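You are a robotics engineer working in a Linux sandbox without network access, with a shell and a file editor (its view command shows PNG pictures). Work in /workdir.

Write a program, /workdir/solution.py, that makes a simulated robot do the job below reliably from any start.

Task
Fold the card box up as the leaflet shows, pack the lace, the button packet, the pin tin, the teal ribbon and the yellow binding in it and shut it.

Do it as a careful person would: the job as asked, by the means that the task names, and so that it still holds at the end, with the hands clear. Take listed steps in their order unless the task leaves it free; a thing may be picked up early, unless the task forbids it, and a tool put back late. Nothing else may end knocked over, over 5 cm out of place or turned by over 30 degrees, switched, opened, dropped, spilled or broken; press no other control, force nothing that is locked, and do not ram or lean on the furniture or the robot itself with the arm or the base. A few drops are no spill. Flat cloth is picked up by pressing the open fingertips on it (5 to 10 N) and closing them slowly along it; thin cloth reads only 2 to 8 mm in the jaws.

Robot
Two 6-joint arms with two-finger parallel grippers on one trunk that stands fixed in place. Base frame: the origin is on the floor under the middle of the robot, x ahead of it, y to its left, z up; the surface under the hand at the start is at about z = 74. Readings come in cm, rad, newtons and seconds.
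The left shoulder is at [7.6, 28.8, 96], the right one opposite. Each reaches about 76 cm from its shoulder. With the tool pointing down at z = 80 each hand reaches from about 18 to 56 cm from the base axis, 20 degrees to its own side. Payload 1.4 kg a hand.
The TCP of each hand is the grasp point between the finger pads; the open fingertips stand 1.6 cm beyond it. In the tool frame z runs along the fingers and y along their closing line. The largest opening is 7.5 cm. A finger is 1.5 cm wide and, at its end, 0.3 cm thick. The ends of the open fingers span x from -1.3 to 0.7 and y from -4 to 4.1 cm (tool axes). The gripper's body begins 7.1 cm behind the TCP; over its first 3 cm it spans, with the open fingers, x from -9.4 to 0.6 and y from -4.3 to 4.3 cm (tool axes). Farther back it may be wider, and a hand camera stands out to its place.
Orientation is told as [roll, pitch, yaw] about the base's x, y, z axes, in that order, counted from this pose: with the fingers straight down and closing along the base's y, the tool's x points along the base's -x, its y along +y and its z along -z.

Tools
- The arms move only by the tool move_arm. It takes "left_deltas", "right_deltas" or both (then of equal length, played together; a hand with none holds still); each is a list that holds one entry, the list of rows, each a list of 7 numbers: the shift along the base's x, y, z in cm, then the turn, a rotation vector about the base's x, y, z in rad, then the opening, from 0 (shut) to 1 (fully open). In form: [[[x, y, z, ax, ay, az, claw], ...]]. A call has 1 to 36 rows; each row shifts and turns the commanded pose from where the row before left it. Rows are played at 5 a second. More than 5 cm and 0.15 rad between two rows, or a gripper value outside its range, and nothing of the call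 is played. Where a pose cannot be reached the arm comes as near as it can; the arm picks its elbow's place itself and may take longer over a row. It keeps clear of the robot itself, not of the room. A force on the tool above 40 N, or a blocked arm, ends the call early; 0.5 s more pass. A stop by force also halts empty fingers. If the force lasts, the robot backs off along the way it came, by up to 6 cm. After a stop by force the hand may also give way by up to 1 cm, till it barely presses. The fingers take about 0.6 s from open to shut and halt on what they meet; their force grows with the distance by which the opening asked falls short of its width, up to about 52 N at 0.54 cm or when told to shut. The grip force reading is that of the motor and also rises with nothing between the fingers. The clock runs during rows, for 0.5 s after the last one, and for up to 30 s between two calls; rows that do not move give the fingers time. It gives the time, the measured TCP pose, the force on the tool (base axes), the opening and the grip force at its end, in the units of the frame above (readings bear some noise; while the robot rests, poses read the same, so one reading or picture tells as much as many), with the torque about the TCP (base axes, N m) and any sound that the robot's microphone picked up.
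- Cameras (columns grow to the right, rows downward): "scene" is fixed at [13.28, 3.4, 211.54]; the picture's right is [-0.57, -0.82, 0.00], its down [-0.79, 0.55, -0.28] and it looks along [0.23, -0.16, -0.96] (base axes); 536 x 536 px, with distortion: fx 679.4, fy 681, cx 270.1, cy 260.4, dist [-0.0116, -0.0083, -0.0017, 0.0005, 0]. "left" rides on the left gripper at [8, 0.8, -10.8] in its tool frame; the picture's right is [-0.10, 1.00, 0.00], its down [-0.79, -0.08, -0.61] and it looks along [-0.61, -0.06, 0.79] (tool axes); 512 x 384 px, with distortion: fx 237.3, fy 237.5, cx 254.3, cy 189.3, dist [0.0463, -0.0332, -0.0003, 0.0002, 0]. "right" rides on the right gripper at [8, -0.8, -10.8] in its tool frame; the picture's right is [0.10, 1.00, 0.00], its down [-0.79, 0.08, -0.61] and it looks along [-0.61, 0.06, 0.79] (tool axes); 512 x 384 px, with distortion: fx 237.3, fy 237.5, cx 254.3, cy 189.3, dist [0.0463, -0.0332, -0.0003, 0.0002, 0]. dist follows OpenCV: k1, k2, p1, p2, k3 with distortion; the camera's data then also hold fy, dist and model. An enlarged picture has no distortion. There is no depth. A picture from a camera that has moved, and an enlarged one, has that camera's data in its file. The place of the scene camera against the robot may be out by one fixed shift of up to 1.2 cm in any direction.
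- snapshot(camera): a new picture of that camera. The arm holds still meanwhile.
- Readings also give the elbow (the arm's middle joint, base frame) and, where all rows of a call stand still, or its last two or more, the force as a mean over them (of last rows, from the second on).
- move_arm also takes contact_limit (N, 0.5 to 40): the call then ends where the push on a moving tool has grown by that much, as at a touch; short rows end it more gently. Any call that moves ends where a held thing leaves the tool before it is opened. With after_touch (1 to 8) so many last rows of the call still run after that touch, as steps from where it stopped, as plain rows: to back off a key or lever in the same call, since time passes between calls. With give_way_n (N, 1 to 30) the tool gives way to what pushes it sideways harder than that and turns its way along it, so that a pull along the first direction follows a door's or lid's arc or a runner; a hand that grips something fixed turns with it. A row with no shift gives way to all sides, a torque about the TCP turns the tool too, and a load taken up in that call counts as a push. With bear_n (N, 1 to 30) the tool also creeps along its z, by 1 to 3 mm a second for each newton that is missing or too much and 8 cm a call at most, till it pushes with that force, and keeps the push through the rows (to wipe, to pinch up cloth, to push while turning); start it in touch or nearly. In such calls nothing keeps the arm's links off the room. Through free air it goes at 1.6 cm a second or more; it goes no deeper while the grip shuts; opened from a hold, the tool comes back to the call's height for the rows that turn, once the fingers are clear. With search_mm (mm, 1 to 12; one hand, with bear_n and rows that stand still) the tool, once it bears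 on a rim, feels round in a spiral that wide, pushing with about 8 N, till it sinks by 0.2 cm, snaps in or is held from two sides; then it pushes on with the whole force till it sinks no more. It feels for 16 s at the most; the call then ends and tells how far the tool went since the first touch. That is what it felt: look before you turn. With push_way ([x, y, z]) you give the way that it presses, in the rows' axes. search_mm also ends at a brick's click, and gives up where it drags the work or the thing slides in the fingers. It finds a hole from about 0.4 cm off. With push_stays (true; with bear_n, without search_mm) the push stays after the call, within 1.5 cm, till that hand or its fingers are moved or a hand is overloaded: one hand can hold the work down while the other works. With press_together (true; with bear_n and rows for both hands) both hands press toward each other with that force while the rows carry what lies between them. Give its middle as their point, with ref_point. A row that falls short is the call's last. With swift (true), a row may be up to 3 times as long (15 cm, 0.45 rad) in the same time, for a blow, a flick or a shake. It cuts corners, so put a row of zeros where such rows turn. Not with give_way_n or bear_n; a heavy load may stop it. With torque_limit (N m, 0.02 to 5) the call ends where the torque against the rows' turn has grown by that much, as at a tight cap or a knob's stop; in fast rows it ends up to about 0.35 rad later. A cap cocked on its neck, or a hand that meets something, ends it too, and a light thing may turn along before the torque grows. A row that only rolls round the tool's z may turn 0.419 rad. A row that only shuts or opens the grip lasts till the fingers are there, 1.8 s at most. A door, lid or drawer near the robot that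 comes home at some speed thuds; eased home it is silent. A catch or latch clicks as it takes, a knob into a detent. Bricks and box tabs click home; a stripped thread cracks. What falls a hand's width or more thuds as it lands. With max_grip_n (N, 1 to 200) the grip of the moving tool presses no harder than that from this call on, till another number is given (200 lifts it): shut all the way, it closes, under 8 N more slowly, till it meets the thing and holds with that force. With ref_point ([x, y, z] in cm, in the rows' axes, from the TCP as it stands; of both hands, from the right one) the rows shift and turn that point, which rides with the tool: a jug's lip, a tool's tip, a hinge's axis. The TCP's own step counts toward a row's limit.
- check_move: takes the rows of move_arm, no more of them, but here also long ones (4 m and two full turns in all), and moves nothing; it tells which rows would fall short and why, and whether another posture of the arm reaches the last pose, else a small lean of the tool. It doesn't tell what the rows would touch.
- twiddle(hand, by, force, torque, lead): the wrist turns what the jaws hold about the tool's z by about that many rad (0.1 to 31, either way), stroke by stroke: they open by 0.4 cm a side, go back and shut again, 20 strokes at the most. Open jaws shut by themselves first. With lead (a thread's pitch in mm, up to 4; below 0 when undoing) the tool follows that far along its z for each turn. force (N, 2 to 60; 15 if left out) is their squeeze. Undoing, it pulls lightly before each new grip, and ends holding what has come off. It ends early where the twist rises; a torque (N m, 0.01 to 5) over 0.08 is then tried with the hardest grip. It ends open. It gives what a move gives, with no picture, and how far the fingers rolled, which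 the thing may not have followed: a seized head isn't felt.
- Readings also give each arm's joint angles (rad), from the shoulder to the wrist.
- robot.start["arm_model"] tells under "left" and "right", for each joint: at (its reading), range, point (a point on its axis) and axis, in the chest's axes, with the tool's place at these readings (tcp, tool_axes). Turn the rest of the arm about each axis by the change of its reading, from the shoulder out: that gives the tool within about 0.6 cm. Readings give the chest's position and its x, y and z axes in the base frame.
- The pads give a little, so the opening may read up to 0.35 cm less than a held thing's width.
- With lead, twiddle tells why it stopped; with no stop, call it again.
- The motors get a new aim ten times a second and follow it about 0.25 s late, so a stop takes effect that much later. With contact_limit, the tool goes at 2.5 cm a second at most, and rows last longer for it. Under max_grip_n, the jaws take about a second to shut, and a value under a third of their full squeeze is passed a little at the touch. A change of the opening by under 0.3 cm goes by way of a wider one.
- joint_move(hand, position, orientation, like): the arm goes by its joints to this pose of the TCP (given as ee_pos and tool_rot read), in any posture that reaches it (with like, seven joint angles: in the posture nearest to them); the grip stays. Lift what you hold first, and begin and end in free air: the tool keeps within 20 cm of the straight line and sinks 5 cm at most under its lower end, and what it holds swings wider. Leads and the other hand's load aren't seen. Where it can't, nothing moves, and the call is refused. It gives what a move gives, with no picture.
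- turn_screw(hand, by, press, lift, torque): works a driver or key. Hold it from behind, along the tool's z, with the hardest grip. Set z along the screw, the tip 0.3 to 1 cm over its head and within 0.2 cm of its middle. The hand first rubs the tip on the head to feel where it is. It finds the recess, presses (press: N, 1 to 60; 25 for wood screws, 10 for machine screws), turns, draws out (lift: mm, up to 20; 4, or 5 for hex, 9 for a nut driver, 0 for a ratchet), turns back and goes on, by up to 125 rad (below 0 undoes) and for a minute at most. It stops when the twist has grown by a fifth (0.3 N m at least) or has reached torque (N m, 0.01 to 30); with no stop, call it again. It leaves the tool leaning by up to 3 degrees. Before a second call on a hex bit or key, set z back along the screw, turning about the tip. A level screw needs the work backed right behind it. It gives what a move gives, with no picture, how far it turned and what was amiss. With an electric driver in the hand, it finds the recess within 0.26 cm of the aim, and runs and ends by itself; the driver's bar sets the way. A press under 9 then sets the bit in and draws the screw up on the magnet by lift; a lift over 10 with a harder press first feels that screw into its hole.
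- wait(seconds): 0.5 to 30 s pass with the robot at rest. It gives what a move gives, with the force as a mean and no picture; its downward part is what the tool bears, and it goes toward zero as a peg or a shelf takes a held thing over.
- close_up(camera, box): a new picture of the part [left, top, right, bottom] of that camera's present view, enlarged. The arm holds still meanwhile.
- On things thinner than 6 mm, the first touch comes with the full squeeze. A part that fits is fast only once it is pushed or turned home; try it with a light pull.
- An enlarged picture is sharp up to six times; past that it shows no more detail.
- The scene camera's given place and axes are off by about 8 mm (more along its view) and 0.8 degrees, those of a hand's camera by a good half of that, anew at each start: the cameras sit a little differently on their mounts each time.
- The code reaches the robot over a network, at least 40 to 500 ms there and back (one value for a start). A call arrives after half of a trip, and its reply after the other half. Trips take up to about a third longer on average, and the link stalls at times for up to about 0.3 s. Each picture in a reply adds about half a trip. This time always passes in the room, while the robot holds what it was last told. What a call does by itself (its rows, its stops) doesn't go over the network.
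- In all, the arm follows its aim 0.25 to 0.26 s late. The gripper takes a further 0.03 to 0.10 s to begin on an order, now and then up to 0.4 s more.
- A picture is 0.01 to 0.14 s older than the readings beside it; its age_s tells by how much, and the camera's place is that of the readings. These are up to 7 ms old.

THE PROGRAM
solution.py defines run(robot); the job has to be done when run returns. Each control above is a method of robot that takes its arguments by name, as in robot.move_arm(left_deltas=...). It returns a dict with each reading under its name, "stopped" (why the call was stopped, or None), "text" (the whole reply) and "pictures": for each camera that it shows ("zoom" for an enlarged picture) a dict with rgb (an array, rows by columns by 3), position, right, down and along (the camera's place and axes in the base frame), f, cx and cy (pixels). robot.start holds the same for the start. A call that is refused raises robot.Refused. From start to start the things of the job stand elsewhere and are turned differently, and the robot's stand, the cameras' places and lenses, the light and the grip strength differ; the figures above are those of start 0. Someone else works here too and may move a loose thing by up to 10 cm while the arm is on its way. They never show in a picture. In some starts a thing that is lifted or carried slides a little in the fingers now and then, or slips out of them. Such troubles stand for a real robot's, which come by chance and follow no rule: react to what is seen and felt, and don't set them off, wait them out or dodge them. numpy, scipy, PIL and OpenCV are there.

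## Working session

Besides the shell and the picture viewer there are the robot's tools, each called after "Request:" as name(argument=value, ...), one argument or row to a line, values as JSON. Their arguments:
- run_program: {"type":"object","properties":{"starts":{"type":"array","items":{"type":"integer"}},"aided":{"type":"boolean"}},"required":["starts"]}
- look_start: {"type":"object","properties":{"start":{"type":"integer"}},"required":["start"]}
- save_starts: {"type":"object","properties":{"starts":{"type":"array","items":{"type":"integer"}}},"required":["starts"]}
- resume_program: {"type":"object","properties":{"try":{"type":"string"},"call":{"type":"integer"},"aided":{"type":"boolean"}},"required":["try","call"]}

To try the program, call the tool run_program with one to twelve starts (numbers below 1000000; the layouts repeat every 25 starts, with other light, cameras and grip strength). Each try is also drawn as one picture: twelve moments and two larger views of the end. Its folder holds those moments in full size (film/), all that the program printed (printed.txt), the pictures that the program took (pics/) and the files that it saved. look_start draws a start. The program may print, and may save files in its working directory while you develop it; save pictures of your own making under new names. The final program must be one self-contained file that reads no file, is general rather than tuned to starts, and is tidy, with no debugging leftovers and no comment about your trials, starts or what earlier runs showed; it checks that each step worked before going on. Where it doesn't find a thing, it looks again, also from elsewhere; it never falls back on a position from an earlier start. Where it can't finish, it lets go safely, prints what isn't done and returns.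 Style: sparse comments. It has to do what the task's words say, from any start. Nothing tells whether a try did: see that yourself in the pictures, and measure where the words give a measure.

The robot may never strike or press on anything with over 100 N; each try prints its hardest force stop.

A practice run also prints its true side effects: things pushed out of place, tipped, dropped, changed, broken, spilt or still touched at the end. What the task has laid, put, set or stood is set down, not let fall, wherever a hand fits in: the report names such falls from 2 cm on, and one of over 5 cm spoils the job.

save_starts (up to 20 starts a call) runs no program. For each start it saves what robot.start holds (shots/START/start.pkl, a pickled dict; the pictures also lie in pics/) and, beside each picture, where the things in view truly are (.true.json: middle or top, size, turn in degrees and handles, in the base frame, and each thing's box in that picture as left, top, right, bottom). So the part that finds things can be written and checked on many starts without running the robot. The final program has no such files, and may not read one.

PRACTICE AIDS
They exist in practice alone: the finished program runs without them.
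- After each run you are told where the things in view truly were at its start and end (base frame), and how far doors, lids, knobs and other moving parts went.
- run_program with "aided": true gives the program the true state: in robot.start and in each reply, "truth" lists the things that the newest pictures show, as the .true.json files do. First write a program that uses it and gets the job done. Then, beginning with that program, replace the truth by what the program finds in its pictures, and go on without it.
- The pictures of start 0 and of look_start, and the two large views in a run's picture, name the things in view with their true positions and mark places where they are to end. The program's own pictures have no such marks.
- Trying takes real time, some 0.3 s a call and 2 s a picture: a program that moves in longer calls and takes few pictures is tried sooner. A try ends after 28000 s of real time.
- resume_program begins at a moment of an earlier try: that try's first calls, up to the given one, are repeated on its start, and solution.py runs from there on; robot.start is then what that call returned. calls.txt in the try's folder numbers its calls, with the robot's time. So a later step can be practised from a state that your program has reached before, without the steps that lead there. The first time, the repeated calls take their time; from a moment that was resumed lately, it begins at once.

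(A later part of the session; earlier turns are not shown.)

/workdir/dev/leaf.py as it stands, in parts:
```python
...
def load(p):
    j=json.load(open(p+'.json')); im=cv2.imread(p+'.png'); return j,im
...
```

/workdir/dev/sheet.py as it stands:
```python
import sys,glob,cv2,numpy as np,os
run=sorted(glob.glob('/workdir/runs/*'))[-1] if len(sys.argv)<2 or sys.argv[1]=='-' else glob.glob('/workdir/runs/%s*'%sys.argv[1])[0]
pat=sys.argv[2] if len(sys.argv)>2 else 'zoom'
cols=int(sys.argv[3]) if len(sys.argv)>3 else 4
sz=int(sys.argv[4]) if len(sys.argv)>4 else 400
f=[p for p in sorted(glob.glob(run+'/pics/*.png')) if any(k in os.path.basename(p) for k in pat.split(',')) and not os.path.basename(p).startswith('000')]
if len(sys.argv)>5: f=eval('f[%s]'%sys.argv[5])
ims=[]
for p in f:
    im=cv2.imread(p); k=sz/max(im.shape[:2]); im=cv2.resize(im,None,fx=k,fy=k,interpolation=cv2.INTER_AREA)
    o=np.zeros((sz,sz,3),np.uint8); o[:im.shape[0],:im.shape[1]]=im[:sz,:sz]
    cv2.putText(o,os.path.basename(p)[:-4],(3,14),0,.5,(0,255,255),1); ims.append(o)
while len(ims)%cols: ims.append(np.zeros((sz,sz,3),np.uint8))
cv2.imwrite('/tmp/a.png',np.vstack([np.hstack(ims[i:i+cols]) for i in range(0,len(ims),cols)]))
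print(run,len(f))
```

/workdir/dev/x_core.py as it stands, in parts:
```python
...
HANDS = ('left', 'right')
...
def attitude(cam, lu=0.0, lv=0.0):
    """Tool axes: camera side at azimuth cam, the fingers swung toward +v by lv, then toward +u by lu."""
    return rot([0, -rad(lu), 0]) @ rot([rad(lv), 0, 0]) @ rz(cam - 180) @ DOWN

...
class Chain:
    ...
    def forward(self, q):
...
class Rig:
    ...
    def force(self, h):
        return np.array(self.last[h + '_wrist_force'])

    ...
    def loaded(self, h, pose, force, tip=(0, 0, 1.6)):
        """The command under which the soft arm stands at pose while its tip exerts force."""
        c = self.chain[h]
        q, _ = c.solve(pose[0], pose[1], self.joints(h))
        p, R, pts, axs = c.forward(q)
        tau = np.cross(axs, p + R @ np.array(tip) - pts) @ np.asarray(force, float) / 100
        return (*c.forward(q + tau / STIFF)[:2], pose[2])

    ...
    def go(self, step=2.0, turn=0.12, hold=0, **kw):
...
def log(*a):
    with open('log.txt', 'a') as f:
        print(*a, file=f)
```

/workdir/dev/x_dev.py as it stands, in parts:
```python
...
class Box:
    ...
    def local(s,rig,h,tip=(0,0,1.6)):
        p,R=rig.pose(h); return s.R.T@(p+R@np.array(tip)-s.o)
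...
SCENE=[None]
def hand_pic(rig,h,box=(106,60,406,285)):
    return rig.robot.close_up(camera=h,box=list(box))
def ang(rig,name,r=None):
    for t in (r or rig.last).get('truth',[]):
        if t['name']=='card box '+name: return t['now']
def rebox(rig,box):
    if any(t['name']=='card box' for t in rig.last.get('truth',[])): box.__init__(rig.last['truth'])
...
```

```bash
cd /workdir; cat dev/e4.py; cat dev/e5.py; cat shots/7/pics/*scene*.true.json | head -150
```

```text
def run(robot):
    SCENE[0]=robot.start['pictures']['scene']
    rig=Rig(robot); box=Box(robot.start['truth'])
    RL=attitude(110,10,-30); RR=attitude(270,10,25)
    sg=np.sign(-RR[0,1]); v0=0
    def tip(w): return (0.6,sg*w/2,1.6)
    def fin(u,z,w,F=0,Fz=0): return rig.loaded('right',box.pose((u,v0,z),RR,w/7.5,tip=tip(w)),box.R@[F,0,-Fz],tip(w))
    def st(tag,pic=False):
        r=hand_pic(rig,'right',(270,125,370,200)) if pic else None
        rebox(rig,box)
        log(tag,ang(rig,'left side'),box.o[:2],box.yaw,'fin',box.local(rig,'right',tip(rig.last['right_gripper_width'])),box.R.T@rig.force('right'))
    rig.go(left=box.pose((6,v0+5,8),RL),right=fin(-14.6,8,6),step=3)
    rig.go(left=box.pose((6,v0,1.5),RL),right=fin(-14.6,1.5,6))
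    rig.go(left=box.pose((6,v0,0.3),RL),step=.5)
    rig.go(left=rig.loaded('left',box.pose((6,v0,0.5),RL),[0,0,-15]),step=.5); st('hold')
    for F,step in ((3,.3),(5,.3),(5,2),(8,1)):
        rig.go(right=fin(-14.4,1.5,6))
        rig.go(right=fin(-14.4,0,6,0,1),step=.5); st('down')
        rig.go(right=fin(-12.7,0,6,0,2),step=.3,hold=2); st('slide',1)
        rig.go(right=fin(-13.95,0,6,F,2),step=.4,hold=2); st('in %.1f'%F,1)
        for a in ((0,3,6,10,30) if step<1 else (30,)):
            rig.go(right=fin(-9.15-4.8*np.cos(rad(a)),4.8*np.sin(rad(a)),6,F*(1-a/50),-0.5),step=step); st('  arc%d'%a,a in(3,30))
        if (ang(rig,'left side') or 0)>5: break
    else: return
    def arc(a,r): return fin(-9.15-r*np.cos(rad(a)),r*np.sin(rad(a)),6)
    rig.go(right=fin(-15,2,6),step=.5); st('off',1)
    rig.go(right=fin(-15,0.3,6),step=.5)
    rig.go(right=fin(-13,0.4,6),step=.5); st('under',1)
    for top in (60,90,110,130,150):
        rig.go(right=[arc(a,3.8) for a in range(10,top+1,10)],step=1,hold=2); st('arc%d'%top,1)
        rig.go(right=[arc(a,3.8) for a in range(top,19,-10)],step=1); a=ang(rig,'left side')
        rig.last=robot.wait(seconds=5); log('   back',a,ang(rig,'left side'))
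    rig.last=robot.wait(seconds=30); st('wait',1)
    rig.last=robot.wait(seconds=30); st('wait')
def run(robot):
    rig,truth=resumed(robot); box=Box(truth)
    RL=attitude(110,10,-30); RR=attitude(270,30,20)
    sg=np.sign(-RR[0,1]); v0=-1
    def tip(w): return (0.3,sg*w/2,1.6)
    def fin(u,z,w=6): return box.pose((u,v0,z),RR,w/7.5,tip=tip(w))
    def st(tag,pic=False):
        r=hand_pic(rig,'right',(130,60,450,300)) if pic else None
        rebox(rig,box)
        log(tag,ang(rig,'left side'),box.o[:2],box.yaw,'fin',box.local(rig,'right',tip(6)),box.R.T@rig.force('right'))
    rig.go(left=box.pose((2,v0+5,6),RL),right=fin(-15.5,4),step=3)
    rig.go(left=box.pose((2,v0+2,0.5),RL),right=fin(-15.5,-1.3),step=1)
    rig.go(left=rig.loaded('left',box.pose((2,v0+2,0.5),RL),[0,0,-15]),step=.5)
    rig.go(right=fin(-13.0,-1.3),step=.5); st('in',1)
    def arc(a,r=3.5,F=3): return rig.loaded('right',fin(-9.15-r*np.cos(rad(a)),r*np.sin(rad(a))),box.R@[F*np.sin(rad(max(a,50))),0,F*np.cos(rad(a))*.5],tip(6))
    for u in (-12,-11,-10):
        rig.go(right=fin(u,-1.3),step=.5,hold=4); st('ramp')
    for top in (20,40,60,90,110,130,150):
        rig.go(right=[fin(-11,-1.3)]+[arc(a) for a in range(0,top+1,10)],step=1,hold=4); st('arc%d'%top,top in(20,60,110,150))
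        if (ang(rig,'left side') or 0)<1 and top>10: return
        rig.go(right=[arc(a,F=0) for a in range(top,-1,-10)]+[fin(-13.,-1.3)],step=1,hold=3); a=ang(rig,'left side')
        rig.last=robot.wait(seconds=5); log('   back',a,ang(rig,'left side'))
    for i in range(4):
        rig.last=robot.wait(seconds=30); st('wait',i==3)
{"time_s": 0.0, "things": [{"name": "card box", "centre": [44.5, -1.4, 74.1], "size": [18.3, 16.3, 0.3], "yaw": 3.0, "tilt": 0, "foot_top_z": [74.0, 74.3], "box": [233, 236, 336, 334]}, {"name": "lace", "centre": [42.0, 43.9, 74.9], "size": [7.4, 5.0, 1.8], "yaw": -100.0, "tilt": 0, "foot_top_z": [74.0, 75.8], "box": [102, 387, 140, 420]}, {"name": "card box inside", "top": [44.5, -1.2, 74.3], "size": [15.6, 12.6], "yaw": 3.0}, {"name": "button packet", "centre": [52.6, 52.4, 74.9], "size": [5.5, 4.0, 1.8], "yaw": -169.0, "tilt": 0, "foot_top_z": [74.0, 75.8], "box": [48, 370, 80, 398]}, {"name": "pin tin", "centre": [37.3, -42.2, 74.9], "size": [4.8, 4.8, 1.8], "yaw": 109.0, "tilt": 0, "foot_top_z": [74.0, 75.8], "box": [424, 206, 445, 226]}, {"name": "teal ribbon", "centre": [30.4, -30.1, 74.9], "size": [5.0, 5.0, 1.8], "yaw": -52.0, "tilt": 0, "foot_top_z": [74.0, 75.8], "box": [404, 253, 427, 275]}, {"name": "yellow binding", "centre": [58.0, -27.4, 74.9], "size": [5.0, 5.0, 1.8], "yaw": 116.0, "tilt": 0, "foot_top_z": [74.0, 75.8], "box": [326, 175, 347, 196]}, {"name": "card box left front ear", "centre": [33.7, -12.8, 74.1], "handles": [[34.8, -15.0, 74.1]], "moves": "turns", "axis": [-1.0, -0.06, 0.0], "pivot": [33.4, -9.9, 74.1], "now": -0.0, "shut_open": [90.0, 0.0], "box": [335, 279, 363, 307]}, {"name": "card box inner wall", "centre": [45.5, -17.4, 74.1], "handles": [[45.6, -18.9, 74.1]], "moves": "turns", "axis": [-1.0, -0.06, 0.0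], "pivot": [45.4, -15.0, 74.1], "now": 0.0, "shut_open": [90.0, 0.0], "box": [305, 215, 365, 277]}, {"name": "card box wall top", "centre": [45.3, -14.7, 74.1], "moves": "turns", "axis": [-1.0, -0.06, 0.0], "pivot": [45.3, -14.3, 74.1], "now": -0.0, "shut_open": [90.0, 0.0], "box": [303, 224, 352, 278]}, {"name": "card box front wall", "centre": [45.2, -12.0, 74.1], "moves": "turns", "axis": [-1.0, -0.06, 0.0], "pivot": [45.0, -9.5, 74.1], "now": -0.0, "shut_open": [90.0, 0.0], "box": [287, 224, 351, 292]}, {"name": "card box left side", "centre": [33.0, -2.1, 74.1], "moves": "turns", "axis": [-0.06, 1.0, 0.0], "pivot": [35.4, -1.9, 74.1], "now": 0.0, "shut_open": [90.0, 0.0], "box": [283, 292, 347, 350]}, {"name": "card box right front ear", "centre": [56.7, -11.4, 74.1], "handles": [[56.4, -13.7, 74.1]], "moves": "turns", "axis": [-1.0, -0.06, 0.0], "pivot": [56.6, -8.5, 74.1], "now": -0.0, "shut_open": [90.0, 0.0], "box": [274, 212, 304, 235]}, {"name": "card box lid flap", "centre": [42.7, 28.8, 74.1], "handles": [[42.7, 30.0, 74.1]], "moves": "turns", "axis": [1.0, 0.06, 0.0], "pivot": [42.9, 26.8, 74.1], "now": 0.0, "shut_open": [90.0, 0.0], "box": [154, 328, 207, 393]}, {"name": "card box left back ear", "centre": [32.4, 8.4, 74.1], "handles": [[33.2, 10.5, 74.1]], "moves": "turns", "axis": [1.0, 0.06, 0.0], "pivot": [32.5, 5.7, 74.1], "now": 0.0, "shut_open": [90.0, 0.0], "box": [264, 334, 295, 360]}, {"name": "card box right side", "centre": [56.1, -0.7, 74.1], "moves": "turns", "axis": [0.06, -1.0, 0.0], "pivot": [53.7, -0.8, 74.1], "now": 0.0, "shut_open": [90.0, 0.0], "box": [223, 223, 285, 274]}]}
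```

```bash
cd /workdir; ls runs/003_start0/pics runs/014_start6 runs/014_start6/pics; python3 dev/sheet.py 003 zoom 2 800
```

```text
runs/003_start0/pics:
000_left.json
000_left.png
000_right.json
000_right.png
000_scene.json
000_scene.png
001_zoom.json
001_zoom.png
002_zoom.json
002_zoom.png
003_zoom.json
003_zoom.png
004_zoom.json
004_zoom.png
005_zoom.json
005_zoom.png
006_zoom.json
006_zoom.png
007_zoom.json
007_zoom.png
008_zoom.json
008_zoom.png
009_zoom.json
009_zoom.png
010_zoom.json
010_zoom.png
011_zoom.json
011_zoom.png
012_zoom.json
012_zoom.png
013_zoom.json
013_zoom.png
014_zoom.json
014_zoom.png
015_zoom.json
015_zoom.png
016_zoom.json
016_zoom.png
017_zoom.json
017_zoom.png
018_zoom.json
018_zoom.png
019_zoom.json
019_zoom.png

runs/014_start6:
calls.txt
data.pkl
film
film.png
log.txt
pics
printed.txt
solution.py

runs/014_start6/pics:
030_scene.json
030_scene.png
031_scene.json
031_scene.png
038_zoom.json
038_zoom.png
045_zoom.json
045_zoom.png
055_zoom.json
055_zoom.png
066_zoom.json
066_zoom.png
076_zoom.json
076_zoom.png
088_zoom.json
088_zoom.png
/workdir/runs/003_start0 19
```

View /workdir/start0/pics/000_scene.png

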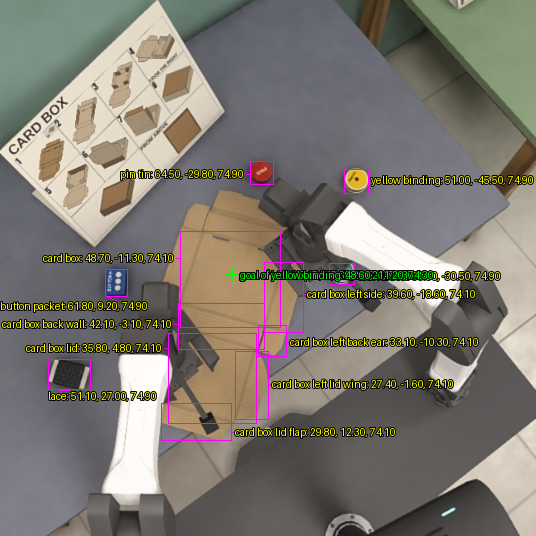

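```bash
cd /workdir; cat dev/leaf.py; ls pics | head; ls /tmp/*.png; cat runs/014_start6/log.txt; cat runs/012_start7/log.txt
```

```text
import json, numpy as np, cv2, glob
def load(p):
    j=json.load(open(p+'.json')); im=cv2.imread(p+'.png'); return j,im
j0,im0=load('runs/002_start0/pics/001_zoom')
print(j0)
def K(j):
    R=np.array([j['right'],j['down'],j['along']])
    return np.array([[j['f'],0,j['cx']],[0,j.get('fy',j['f']),j['cy']],[0,0,1]])@R
src=np.float32([[0,335],[352,2],[502,250],[205,548]])
Wd,Ht=2100,1500
H0=cv2.getPerspectiveTransform(src,np.float32([[0,0],[Wd,0],[Wd,Ht],[0,Ht]]))
acc=np.zeros((Ht,Wd,3));w=np.zeros((Ht,Wd,1))+1e-6
for p in sorted(glob.glob('runs/003_start0/pics/*zoom.png')):
    j,im=load(p[:-4])
    H=H0@K(j0)@np.linalg.inv(K(j))
    a=cv2.warpPerspective(im,H,(Wd,Ht),flags=cv2.INTER_CUBIC)
    m=np.zeros(im.shape[:2],np.float32);m[5:-5,5:-5]=1
    m=cv2.distanceTransform(m.astype(np.uint8),cv2.DIST_L2,3)**4
    m=cv2.warpPerspective(m,H,(Wd,Ht))[...,None]
    acc+=a*m;w+=m
cv2.imwrite('/tmp/leaf.png',(acc/w).astype(np.uint8))
/tmp/a.png
/tmp/all.png
/tmp/leaf.png
/tmp/rect.png
in -0.0 [ 42.2 -12.3] 11.0 fin [-13.22  -1.07  -1.37] [-1.63  0.52  0.6 ]
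ramp -0.0 [ 42.2 -12.3] 11.0 fin [-13.    -1.1   -1.71] [-1.65  0.93  0.2 ]
ramp -0.0 [ 42.2 -12.3] 11.0 fin [-12.85  -1.18  -1.99] [-2.53  0.08  0.3 ]
ramp -0.0 [ 42.2 -12.3] 11.0 fin [-12.71  -1.23  -2.32] [-6.2   0.08  3.  ]
arc20 24.3 [ 42.2 -12.3] 11.0 fin [-12.84  -1.36   0.91] [-2.36  0.46 -3.5 ]
   back 7.1 7.1
arc40 28.7 [ 42.2 -12.3] 11.0 fin [-12.82  -1.25   1.51] [-2.97  0.98 -4.1 ]
   back 9.3 9.3
arc60 37.1 [ 42.2 -12.3] 11.0 fin [-12.45  -1.28   2.14] [-2.66 -0.6  -4.8 ]
   back 14.9 14.9
arc90 45.0 [ 42.2 -12.3] 11.0 fin [-11.86  -1.23   2.34] [-7.24 -0.02  0.  ]
   back 21.4 21.4
arc110 63.6 [ 42.2 -12.3] 11.0 fin [-10.22  -1.15   2.45] [-5.01  0.97 -0.6 ]
   back 32.9 32.8
arc130 64.3 [ 42.3 -12.3] 11.0 fin [-9.88 -1.28  1.67] [-5.38  0.64 -1.  ]
   back 34.9 34.9
arc150 62.6 [ 42.3 -12.3] 12.0 fin [-9.39 -1.14  0.48] [-4.63  1.29 -0.4 ]
   back 35.1 35.1
wait 35.1 [ 42.4 -12.3] 12.0 fin [-13.21  -0.99  -0.9 ] [ 0.69 -1.07  0.4 ]
wait 35.1 [ 42.4 -12.3] 12.0 fin [-13.25  -1.    -0.92] [ 0.37 -0.18  0.2 ]
wait 35.0 [ 42.4 -12.3] 12.0 fin [-13.26  -0.99  -0.93] [ 0.04 -0.31  0.4 ]
wait 35.0 [ 42.4 -12.3] 12.0 fin [-13.27  -1.    -0.94] [ 0.47  0.31 -0.3 ]
hold 0.0 [44.5 -1.4] 3.0 fin [-14.5   -0.     1.62] [-0.13 -0.59  0.5 ]
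down 0.0 [44.5 -1.4] 3.0 fin [-14.54  -0.25  -0.08] [-2.79 -1.66  1.3 ]
slide 0.0 [44.5 -1.4] 3.0 fin [-13.54  -0.52  -0.39] [-2.31 -0.08  1.5 ]
in 3.0 0.1 [44.5 -1.4] 3.0 fin [-13.47  -0.48  -0.39] [-0.33 -0.48  0.1 ]
  arc0 1.0 [44.5 -1.4] 3.0 fin [-13.44  -0.48  -0.32] [-2.29 -1.68 -0.8 ]
  arc3 3.3 [44.5 -1.4] 3.0 fin [-13.44  -0.47  -0.11] [-1.87  0.6  -1.5 ]
  arc6 1.2 [44.5 -1.4] 3.0 fin [-12.5    0.26   0.8 ] [-1.55 -0.92  1.  ]
  arc10 1.2 [44.5 -1.4] 3.0 fin [-12.05   0.58   1.39] [ 0.25  0.99 -0.5 ]
  arc30 1.2 [44.5 -1.4] 3.0 fin [-12.31   0.27   2.49] [-0.37  0.62 -0.9 ]
down 1.2 [44.5 -1.4] 3.0 fin [-14.54  -0.28  -0.21] [-0.04 -0.8  -0.4 ]
slide 1.2 [44.5 -1.4] 3.0 fin [-13.56  -0.53  -0.39] [-1.73 -0.61  1.5 ]
in 5.0 1.2 [44.5 -1.4] 3.0 fin [-13.39  -0.48  -0.4 ] [-3.5   0.18  0.5 ]
  arc0 2.0 [44.6 -1.4] 3.0 fin [-13.48  -0.46  -0.3 ] [-3.02 -0.24 -1.5 ]
  arc3 3.7 [44.6 -1.4] 3.0 fin [-13.44  -0.46  -0.16] [-4.33 -0.37 -2.7 ]
  arc6 6.4 [44.6 -1.4] 3.0 fin [-13.46  -0.47   0.05] [-5.5  -1.81 -2.6 ]
  arc10 8.0 [44.6 -1.4] 3.0 fin [-13.46  -0.47   0.28] [-1.9  0.1 -2. ]
  arc30 0.3 [44.6 -1.4] 3.0 fin [-11.64   0.32   2.79] [ 0.09 -0.2  -1.6 ]
down 0.3 [44.6 -1.4] 3.0 fin [-14.47  -0.31  -0.09] [ 0.76 -0.74  1.3 ]
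slide 0.0 [44.6 -1.4] 3.0 fin [-13.63  -0.53  -0.36] [-1.18  0.46  0.8 ]
in 5.0 0.1 [44.6 -1.4] 3.0 fin [-13.44  -0.54  -0.37] [-4.12 -0.18 -0.9 ]
  arc30 0.9 [44.6 -1.4] 3.0 fin [-11.58   0.65   3.14] [-0.09  0.2   0.3 ]
down 0.9 [44.6 -1.4] 3.0 fin [-14.43  -0.3    0.02] [-0.08  0.3   0.4 ]
slide 0.0 [44.6 -1.4] 3.0 fin [-13.63  -0.54  -0.38] [-0.63 -0.57 -0.3 ]
in 8.0 0.8 [44.7 -1.4] 3.0 fin [-13.31  -0.43  -0.34] [-5.09  0.37 -1.2 ]
  arc30 0.3 [44.7 -1.4] 3.0 fin [-10.79   0.71   3.34] [ 1.61  2.02 -1.  ]
```

View /workdir/runs/003_start0/pics/001_zoom.png

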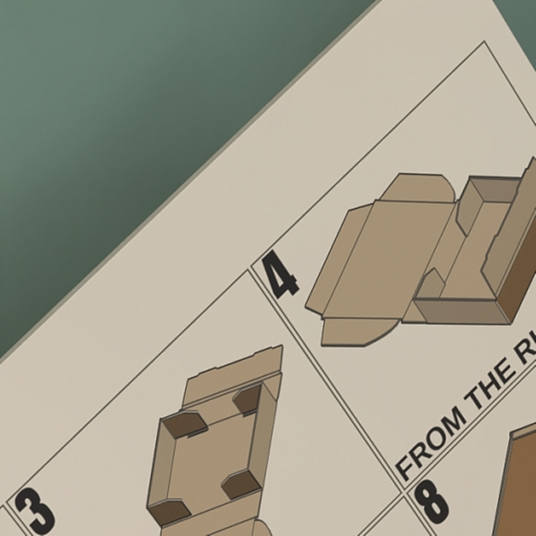

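View /tmp/leaf.png

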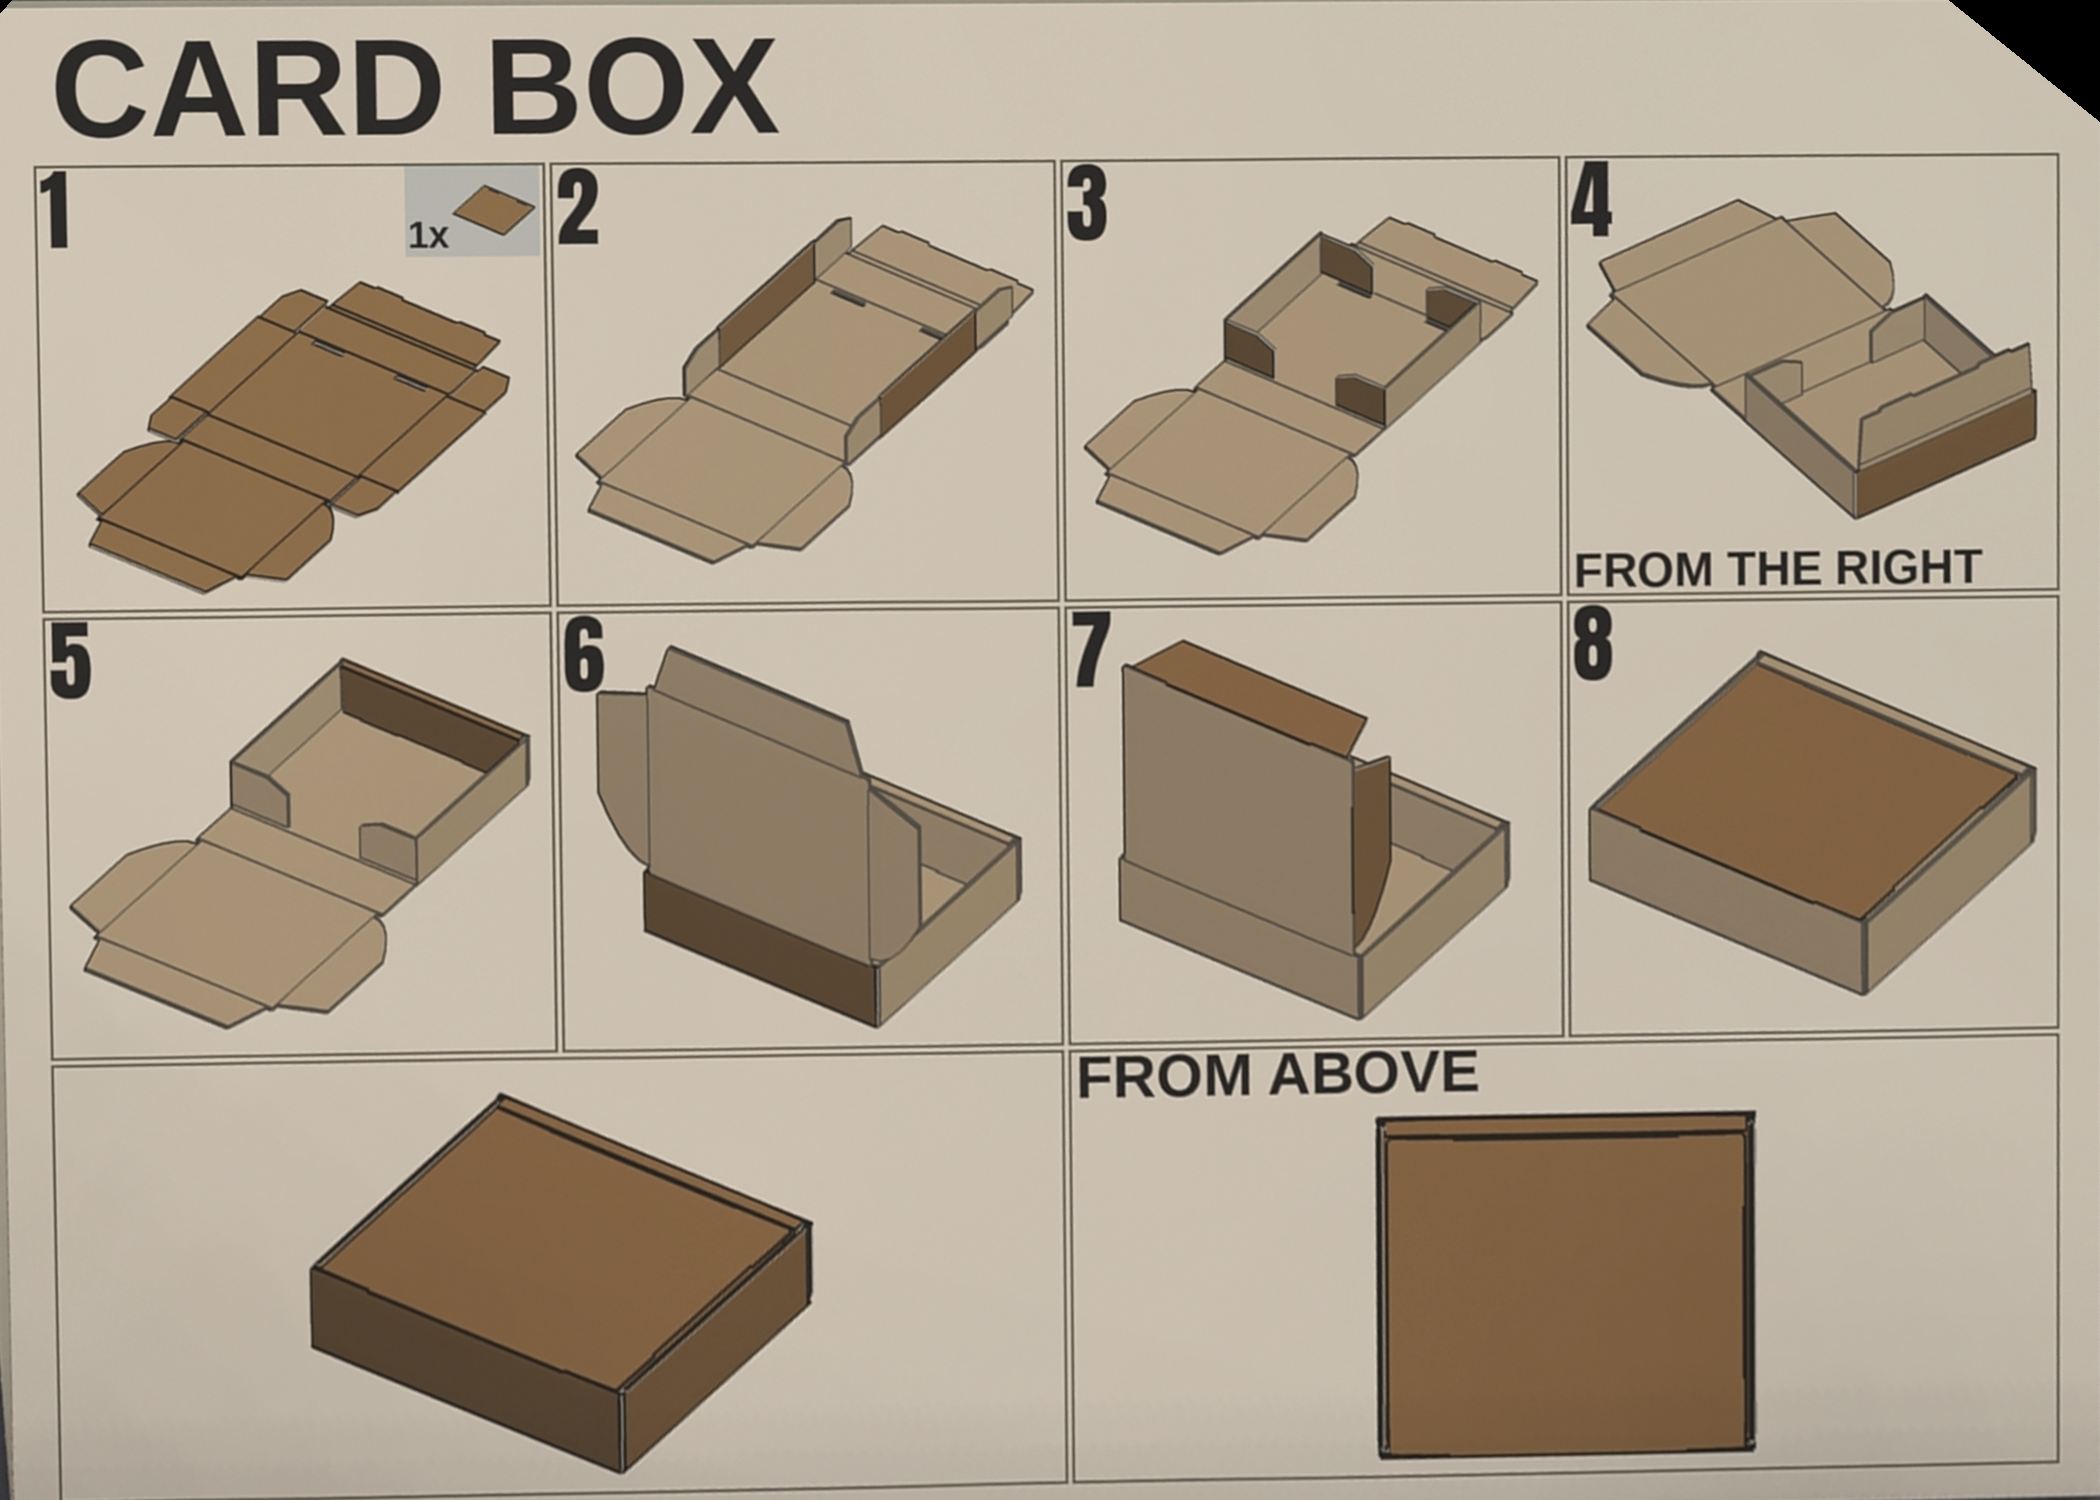

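View /tmp/rect.png

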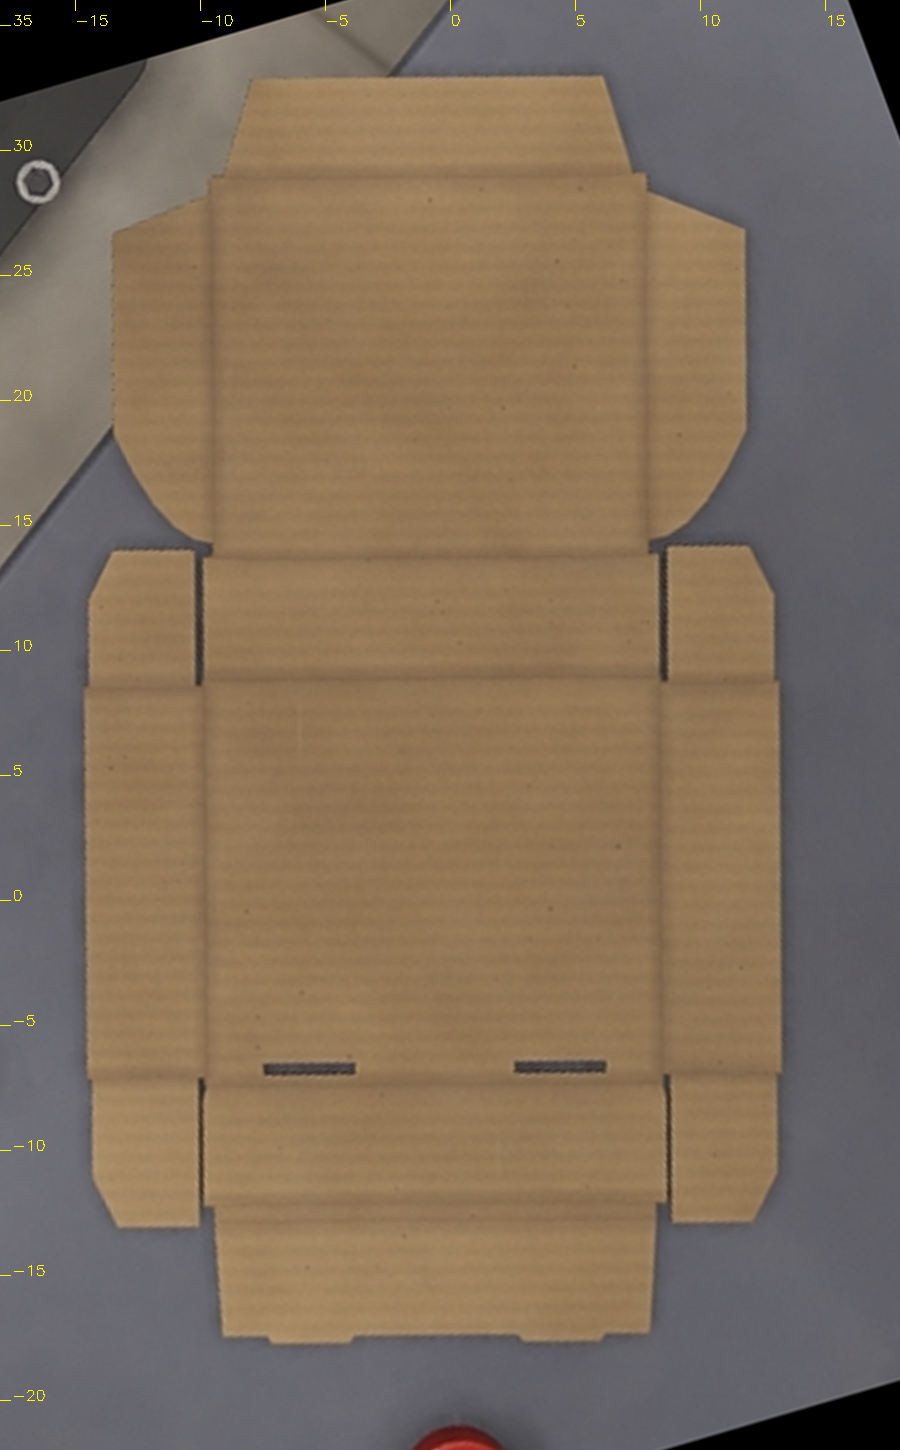

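```bash
cd /workdir; python3 -c "
import pickle,numpy as np
exec(open('dev/x_core.py').read())
np.set_printoptions(precision=3,suppress=True,linewidth=200)
for s in (0,7):
  st=pickle.load(open('shots/%d/start.pkl'%s,'rb'))
  for h in HANDS:
    c=Chain(st['arm_model'][h],np.array(st['chest position']))
    p,R,pts,axs=c.forward(np.zeros(6))
    print(s,h,p,'\n',R,'\n',np.c_[pts,axs,c.lim])
"; cat runs/014_start6/calls.txt | head -40 | cut -c1-200
```

```text
0 left [  6.411  13.376 154.313] 
 [[ 1. -0.  0.]
 [ 0. -0. -1.]
 [ 0.  1. -0.]] 
 [[  6.01   30.     91.92    0.      0.     -1.     -2.583   3.019]
 [  8.006  29.997  96.01   -0.      1.      0.     -1.536   2.059]
 [  8.011  29.998 122.413  -0.      1.     -0.      0.035   3.054]
 [  2.012  30.    146.909  -0.      1.     -0.     -1.536   1.536]
 [ -1.942  29.998 154.314  -1.     -0.      0.      0.035   3.107]
 [  2.016  26.474 154.318  -0.      1.      0.     -2.059   2.059]]
0 right [  6.41  -13.36  154.318] 
 [[ 1. -0. -0.]
 [ 0. -0.  1.]
 [-0. -1. -0.]] 
 [[  6.01  -30.     91.92    0.      0.      1.     -2.583   3.019]
 [  8.011 -29.996  96.01   -0.      1.      0.     -1.536   2.059]
 [  8.006 -29.998 122.413  -0.      1.      0.      0.035   3.054]
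 [  2.007 -29.994 146.916  -0.      1.     -0.     -1.536   1.536]
 [ -1.94  -29.996 154.316   1.      0.      0.      0.035   3.107]
 [  2.008 -26.466 154.321  -0.      1.     -0.     -2.059   2.059]]
7 left [  6.409  13.367 154.312] 
 [[ 1. -0. -0.]
 [-0.  0. -1.]
 [ 0.  1.  0.]] 
 [[  6.01   29.99   91.91    0.      0.     -1.     -2.583   3.019]
 [  8.01   29.985  96.      0.      1.      0.     -1.536   2.059]
 [  8.011  29.985 122.399   0.      1.      0.      0.035   3.054]
 [  2.003  29.991 146.902   0.      1.      0.     -1.536   1.536]
 [ -1.944  29.996 154.309  -1.      0.     -0.      0.035   3.107]
 [  2.013  26.473 154.305   0.      1.     -0.     -2.059   2.059]]
7 right [  6.405 -13.378 154.297] 
 [[ 1.  0. -0.]
 [ 0.  0.  1.]
 [ 0. -1.  0.]] 
 [[  6.01  -30.01   91.91    0.      0.      1.     -2.583   3.019]
 [  8.006 -30.005  96.     -0.      1.      0.     -1.536   2.059]
 [  8.007 -30.007 122.402  -0.      1.     -0.      0.035   3.054]
 [  2.01  -30.004 146.903  -0.      1.      0.     -1.536   1.536]
 [ -1.943 -30.008 154.298   1.     -0.      0.      0.035   3.107]
 [  2.003 -26.483 154.299  -0.      1.      0.     -2.059   2.059]]
1 4.1 s move_arm
2 6.3 s move_arm
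3 8.2 s move_arm
4 10.5 s move_arm
5 11.8 s move_arm
6 13.2 s move_arm
7 15.5 s move_arm
8 17.7 s move_arm
9 19.2 s move_arm
10 20.8 s move_arm
11 22.6 s move_arm
12 26.8 s move_arm
13 28.4 s move_arm
14 29.7 s move_arm
15 31.8 s move_arm
16 33.3 s move_arm
17 34.7 s move_arm
18 36.1 s move_arm
19 38.1 s move_arm
20 40.4 s move_arm
21 41.8 s move_arm
22 42.4 s snapshot
23 43.2 s snapshot
24 46.1 s move_arm
25 48.6 s move_arm
26 54.0 s move_arm
27 56.1 s move_arm
28 56.7 s close_up
29 59.2 s move_arm
30 61.4 s move_arm
31 63.6 s move_arm
32 66.8 s move_arm
33 67.4 s close_up
34 70.7 s move_arm
35 76.8 s wait
36 80.5 s move_arm
37 84.0 s move_arm
38 90.1 s wait
39 94.4 s move_arm
40 94.9 s close_up
```

View /tmp/all.png

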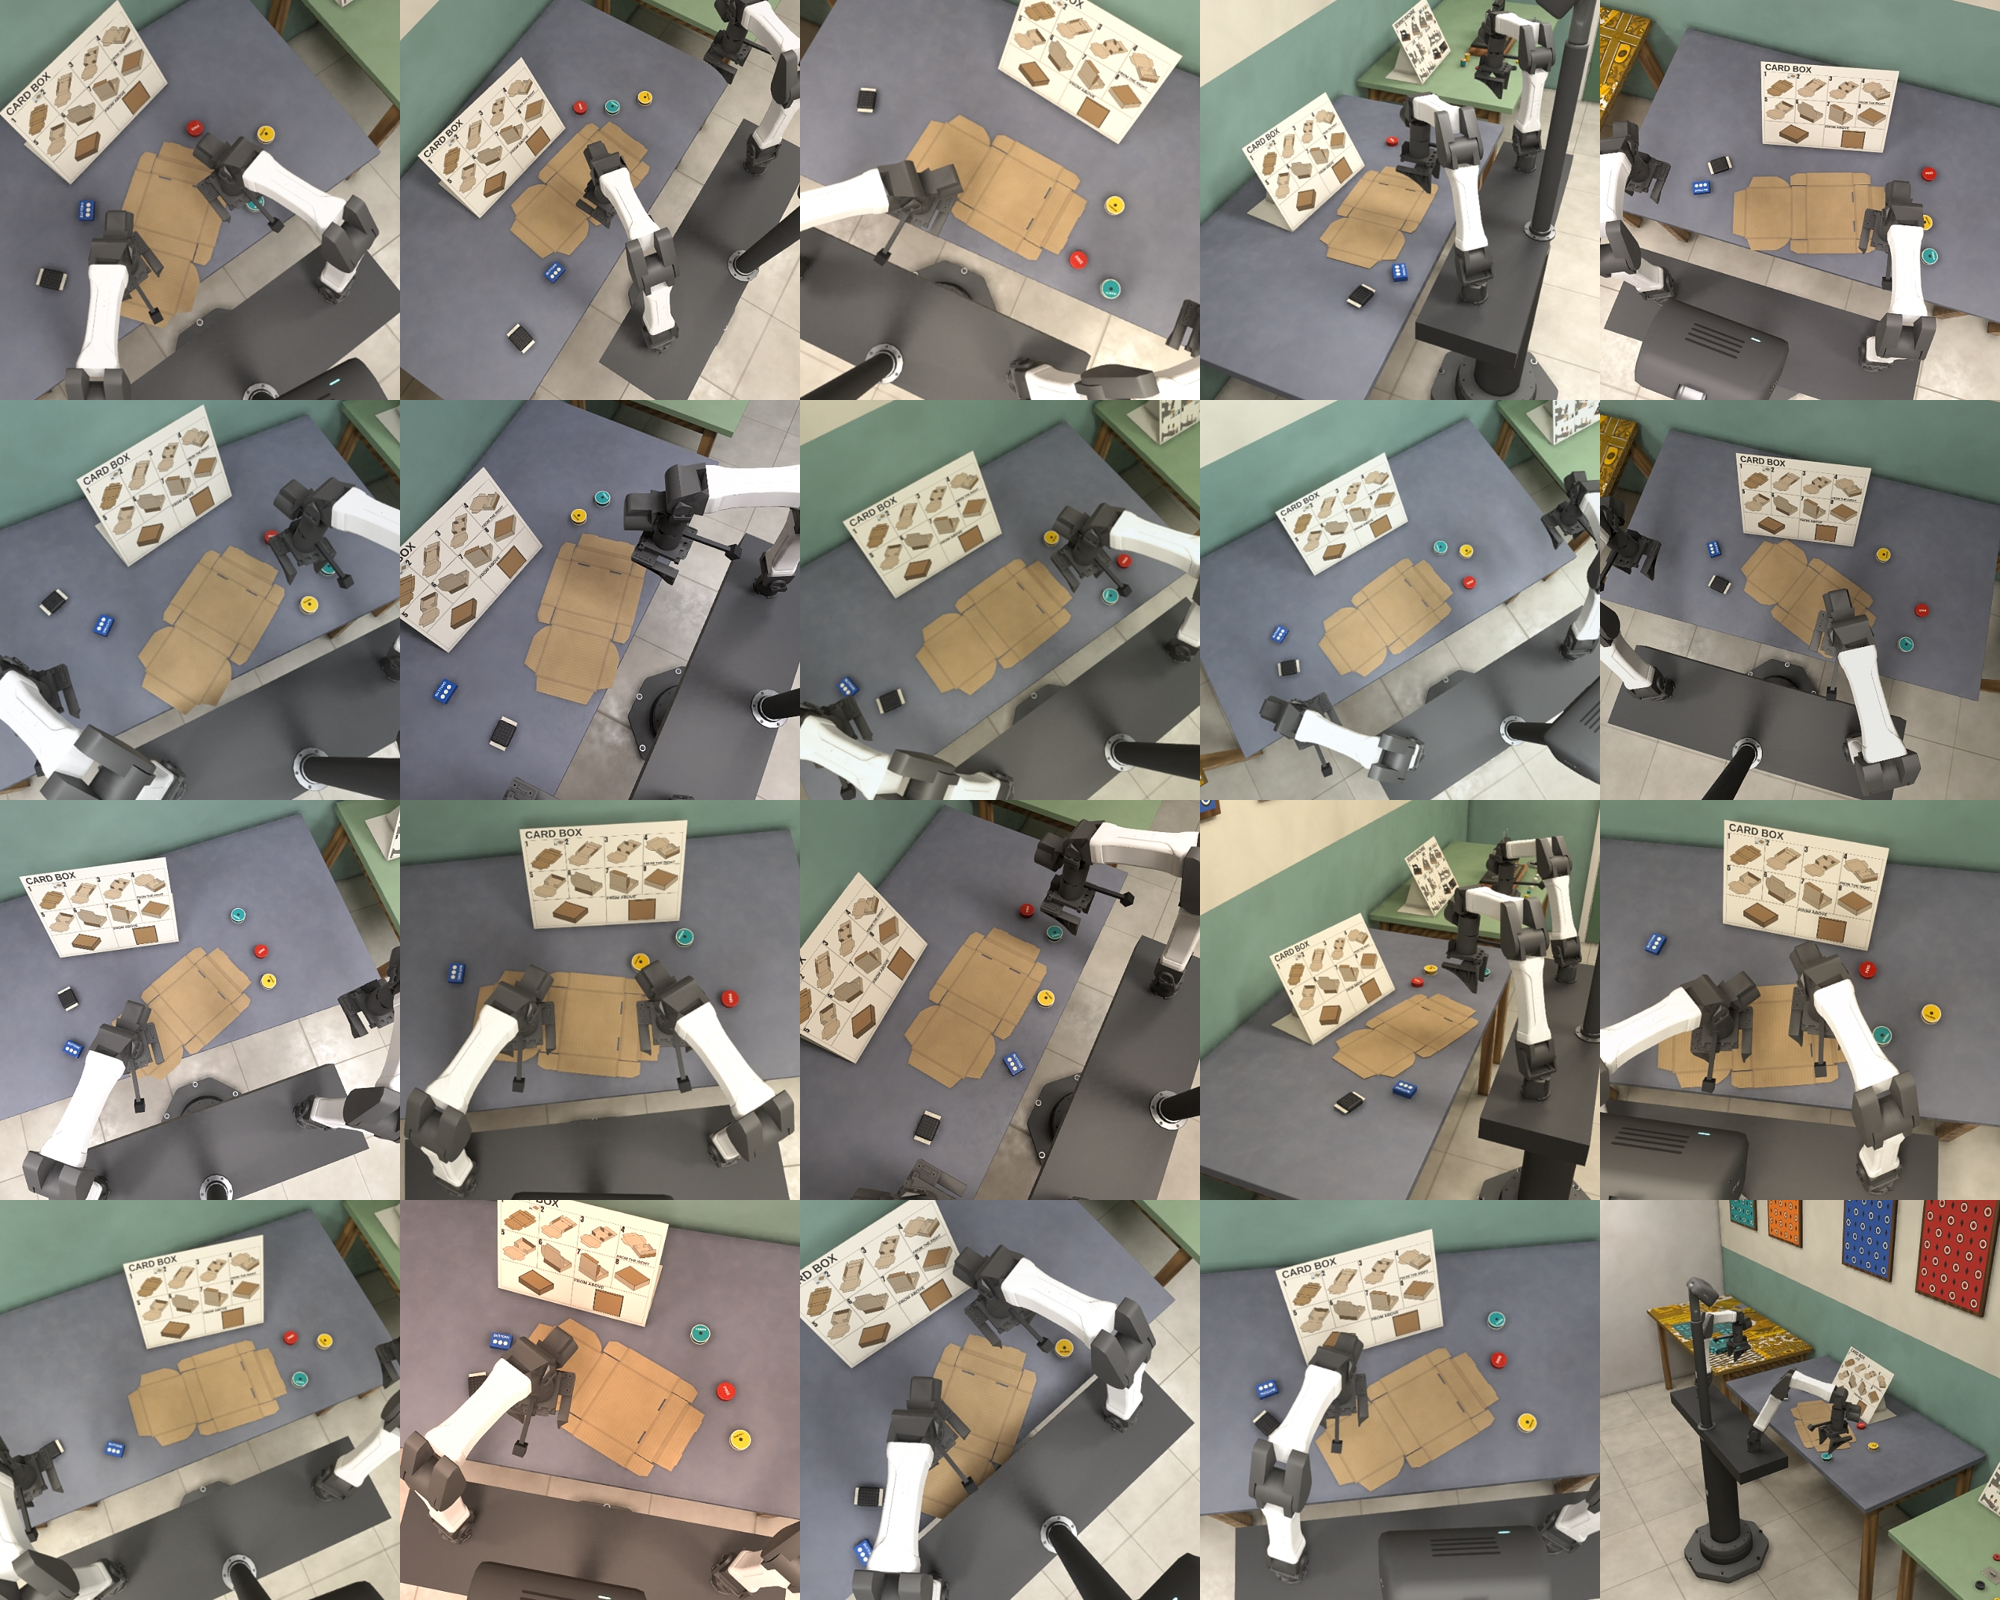

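```bash
cd /workdir; cat > dev/ik.py <<'EOF'
def ik(h, p, R):
    """Joint angles (six) for a TCP pose, and the spare reach in cm."""
    s = 1.0 if h == 'right' else -1.0
    w = p - 16.63 * R[:, 2] - 4.4 * R[:, 0] - np.array([6.01, -30 * s, 96.0])
    az = np.arctan2(w[1], w[0])
    out = np.array([np.cos(az), np.sin(az), 0])
    n = s * np.array([-out[1], out[0], 0])
    z = R[:, 2]
    phi = np.arctan2(z @ out, z[2]) % (2 * np.pi)
    r, up = w @ out - 2 - 7.4 * np.sin(phi), w[2] - 7.4 * np.cos(phi)
    d = np.hypot(r, up)
    bend = np.arccos(np.clip((d * d - 26.4 ** 2 - 25.22 ** 2) / (2 * 26.4 * 25.22), -1, 1))
    q2 = np.arctan2(r, up) - np.arctan2(25.22 * np.sin(bend), 26.4 + 25.22 * np.cos(bend))
    q3 = bend + 0.2402
    x0 = np.cos(phi) * out - np.sin(phi) * Z
    q6 = s * np.arctan2(np.cross(x0, R[:, 0]) @ z, x0 @ R[:, 0])
    return np.array([s * az, q2, q3, phi - q2 - q3, np.arccos(np.clip(z @ n, -1, 1)), q6]), 51.62 - d
LIM = np.array([[-2.583, 3.019], [-1.536, 2.059], [0.035, 3.054], [-1.536, 1.536], [0.035, 3.107], [-2.059, 2.059]])
def slack(h, p, R):
    q, d = ik(h, p, R)
    return min(d, 15 * np.minimum(q - LIM[:, 0], LIM[:, 1] - q).min())
EOF
python3 -c "
import pickle,numpy as np
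exec(open('dev/x_core.py').read());exec(open('dev/ik.py').read())
np.set_printoptions(precision=3,suppress=True,linewidth=200)
st=pickle.load(open('shots/0/start.pkl','rb'))
for h in HANDS:
    c=Chain(st['arm_model'][h],np.array(st['chest position']))
    for q in ([.3,.5,1.4,.9,1.2,.7],[-.3,.9,1.,.2,2.2,-1.7]):
        p,R,_,_=c.forward(np.array(q)); print(ik(h,p,R))
"
cat > dev/mk.sh <<'EOF'
#!/bin/bash
cd /workdir; cat dev/x_core.py dev/ik.py dev/x_dev.py "$@" > solution.py
EOF
cat > dev/e6.py <<'EOF'
def run(robot):
    SCENE[0]=robot.start['pictures']['scene']
    rig=Rig(robot); box=Box(robot.start['truth'])
    h='right'; v0=-4; lv=0
    def tip(w): return np.array((0.0,-w/2,1.6))
    def pose(u,z,th,w,P=0,g=None,Fu=0):
        p=box.pose((u,v0,z),attitude(270,-th,lv),w/7.5 if g is None else g,tip=tip(w))
        return rig.loaded(h,p,box.R@[Fu,0,-P],tip(w))
    def st(tag,pic=True):
        r=hand_pic(rig,h,(106,60,406,285)) if pic else None
        rebox(rig,box); w=rig.last[h+'_gripper_width']; R=box.R.T@rig.pose(h)[1]
        log(tag,'a',ang(rig,'left side'),box.o[:2],box.yaw,'w',w,'gf',rig.last[h+'_grip_force'],'in',box.local(rig,h,tip(w)),'out',box.local(rig,h,tip(-w)),'th%.1f'%np.degrees(np.arcsin(R[2,1])),box.R.T@rig.force(h))
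    rig.go(left=(np.array([32,32,92.]),attitude(180),1),step=3)
    U=-7.4
    rig.go(right=pose(U,6,0,7.5),step=3); st('above')
    for th in (8,-8):
        rig.go(right=pose(U+8,2.5,th,7.5),step=1)
        rig.go(right=pose(U+8,-0.3+(1 if th<0 else 0),th,7.5),step=.3,hold=2); st('touch%d'%th,0)
        rig.go(right=pose(U+8,2.5,th,7.5),step=1)
    rig.go(right=pose(U,2,-3,7.5),step=1)
    rig.go(right=pose(U,0.2,-4,7.5),step=.5); st('down',0)
    rig.go(right=pose(U,0.1,-4,7.5,25),step=.5,hold=2); st('press')
    rig.go(right=pose(U,0.1,-4,6.6,25,0),hold=6,max_grip_n=10); st('squeeze')
    for th in (0,4,8,12,16,20,25):
        rig.go(right=pose(U,0.1,th,6.6,25,0),turn=.04,hold=1); st('roll%d'%th,th in(4,12,25))
    rig.go(right=pose(U,0.1,25,7.5,25),hold=3)
    rig.go(right=pose(U,0.1,5,7.5,10),hold=1)
    rig.go(right=pose(U,6,5,7.5),step=1); st('rest')
EOF
dev/mk.sh dev/e6.py
```

```text
(array([0.3  , 0.5  , 1.399, 0.901, 1.2  , 0.7  ]), np.float64(8.423714291573077))
(array([-0.3,  0.9,  1. ,  0.2,  2.2, -1.7]), np.float64(3.6809884587900683))
(array([0.3  , 0.5  , 1.399, 0.9  , 1.2  , 0.7  ]), np.float64(8.4268783713731))
(array([-0.3  ,  0.9  ,  0.999,  0.2  ,  2.2  , -1.7  ]), np.float64(3.6709828113987157))
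```

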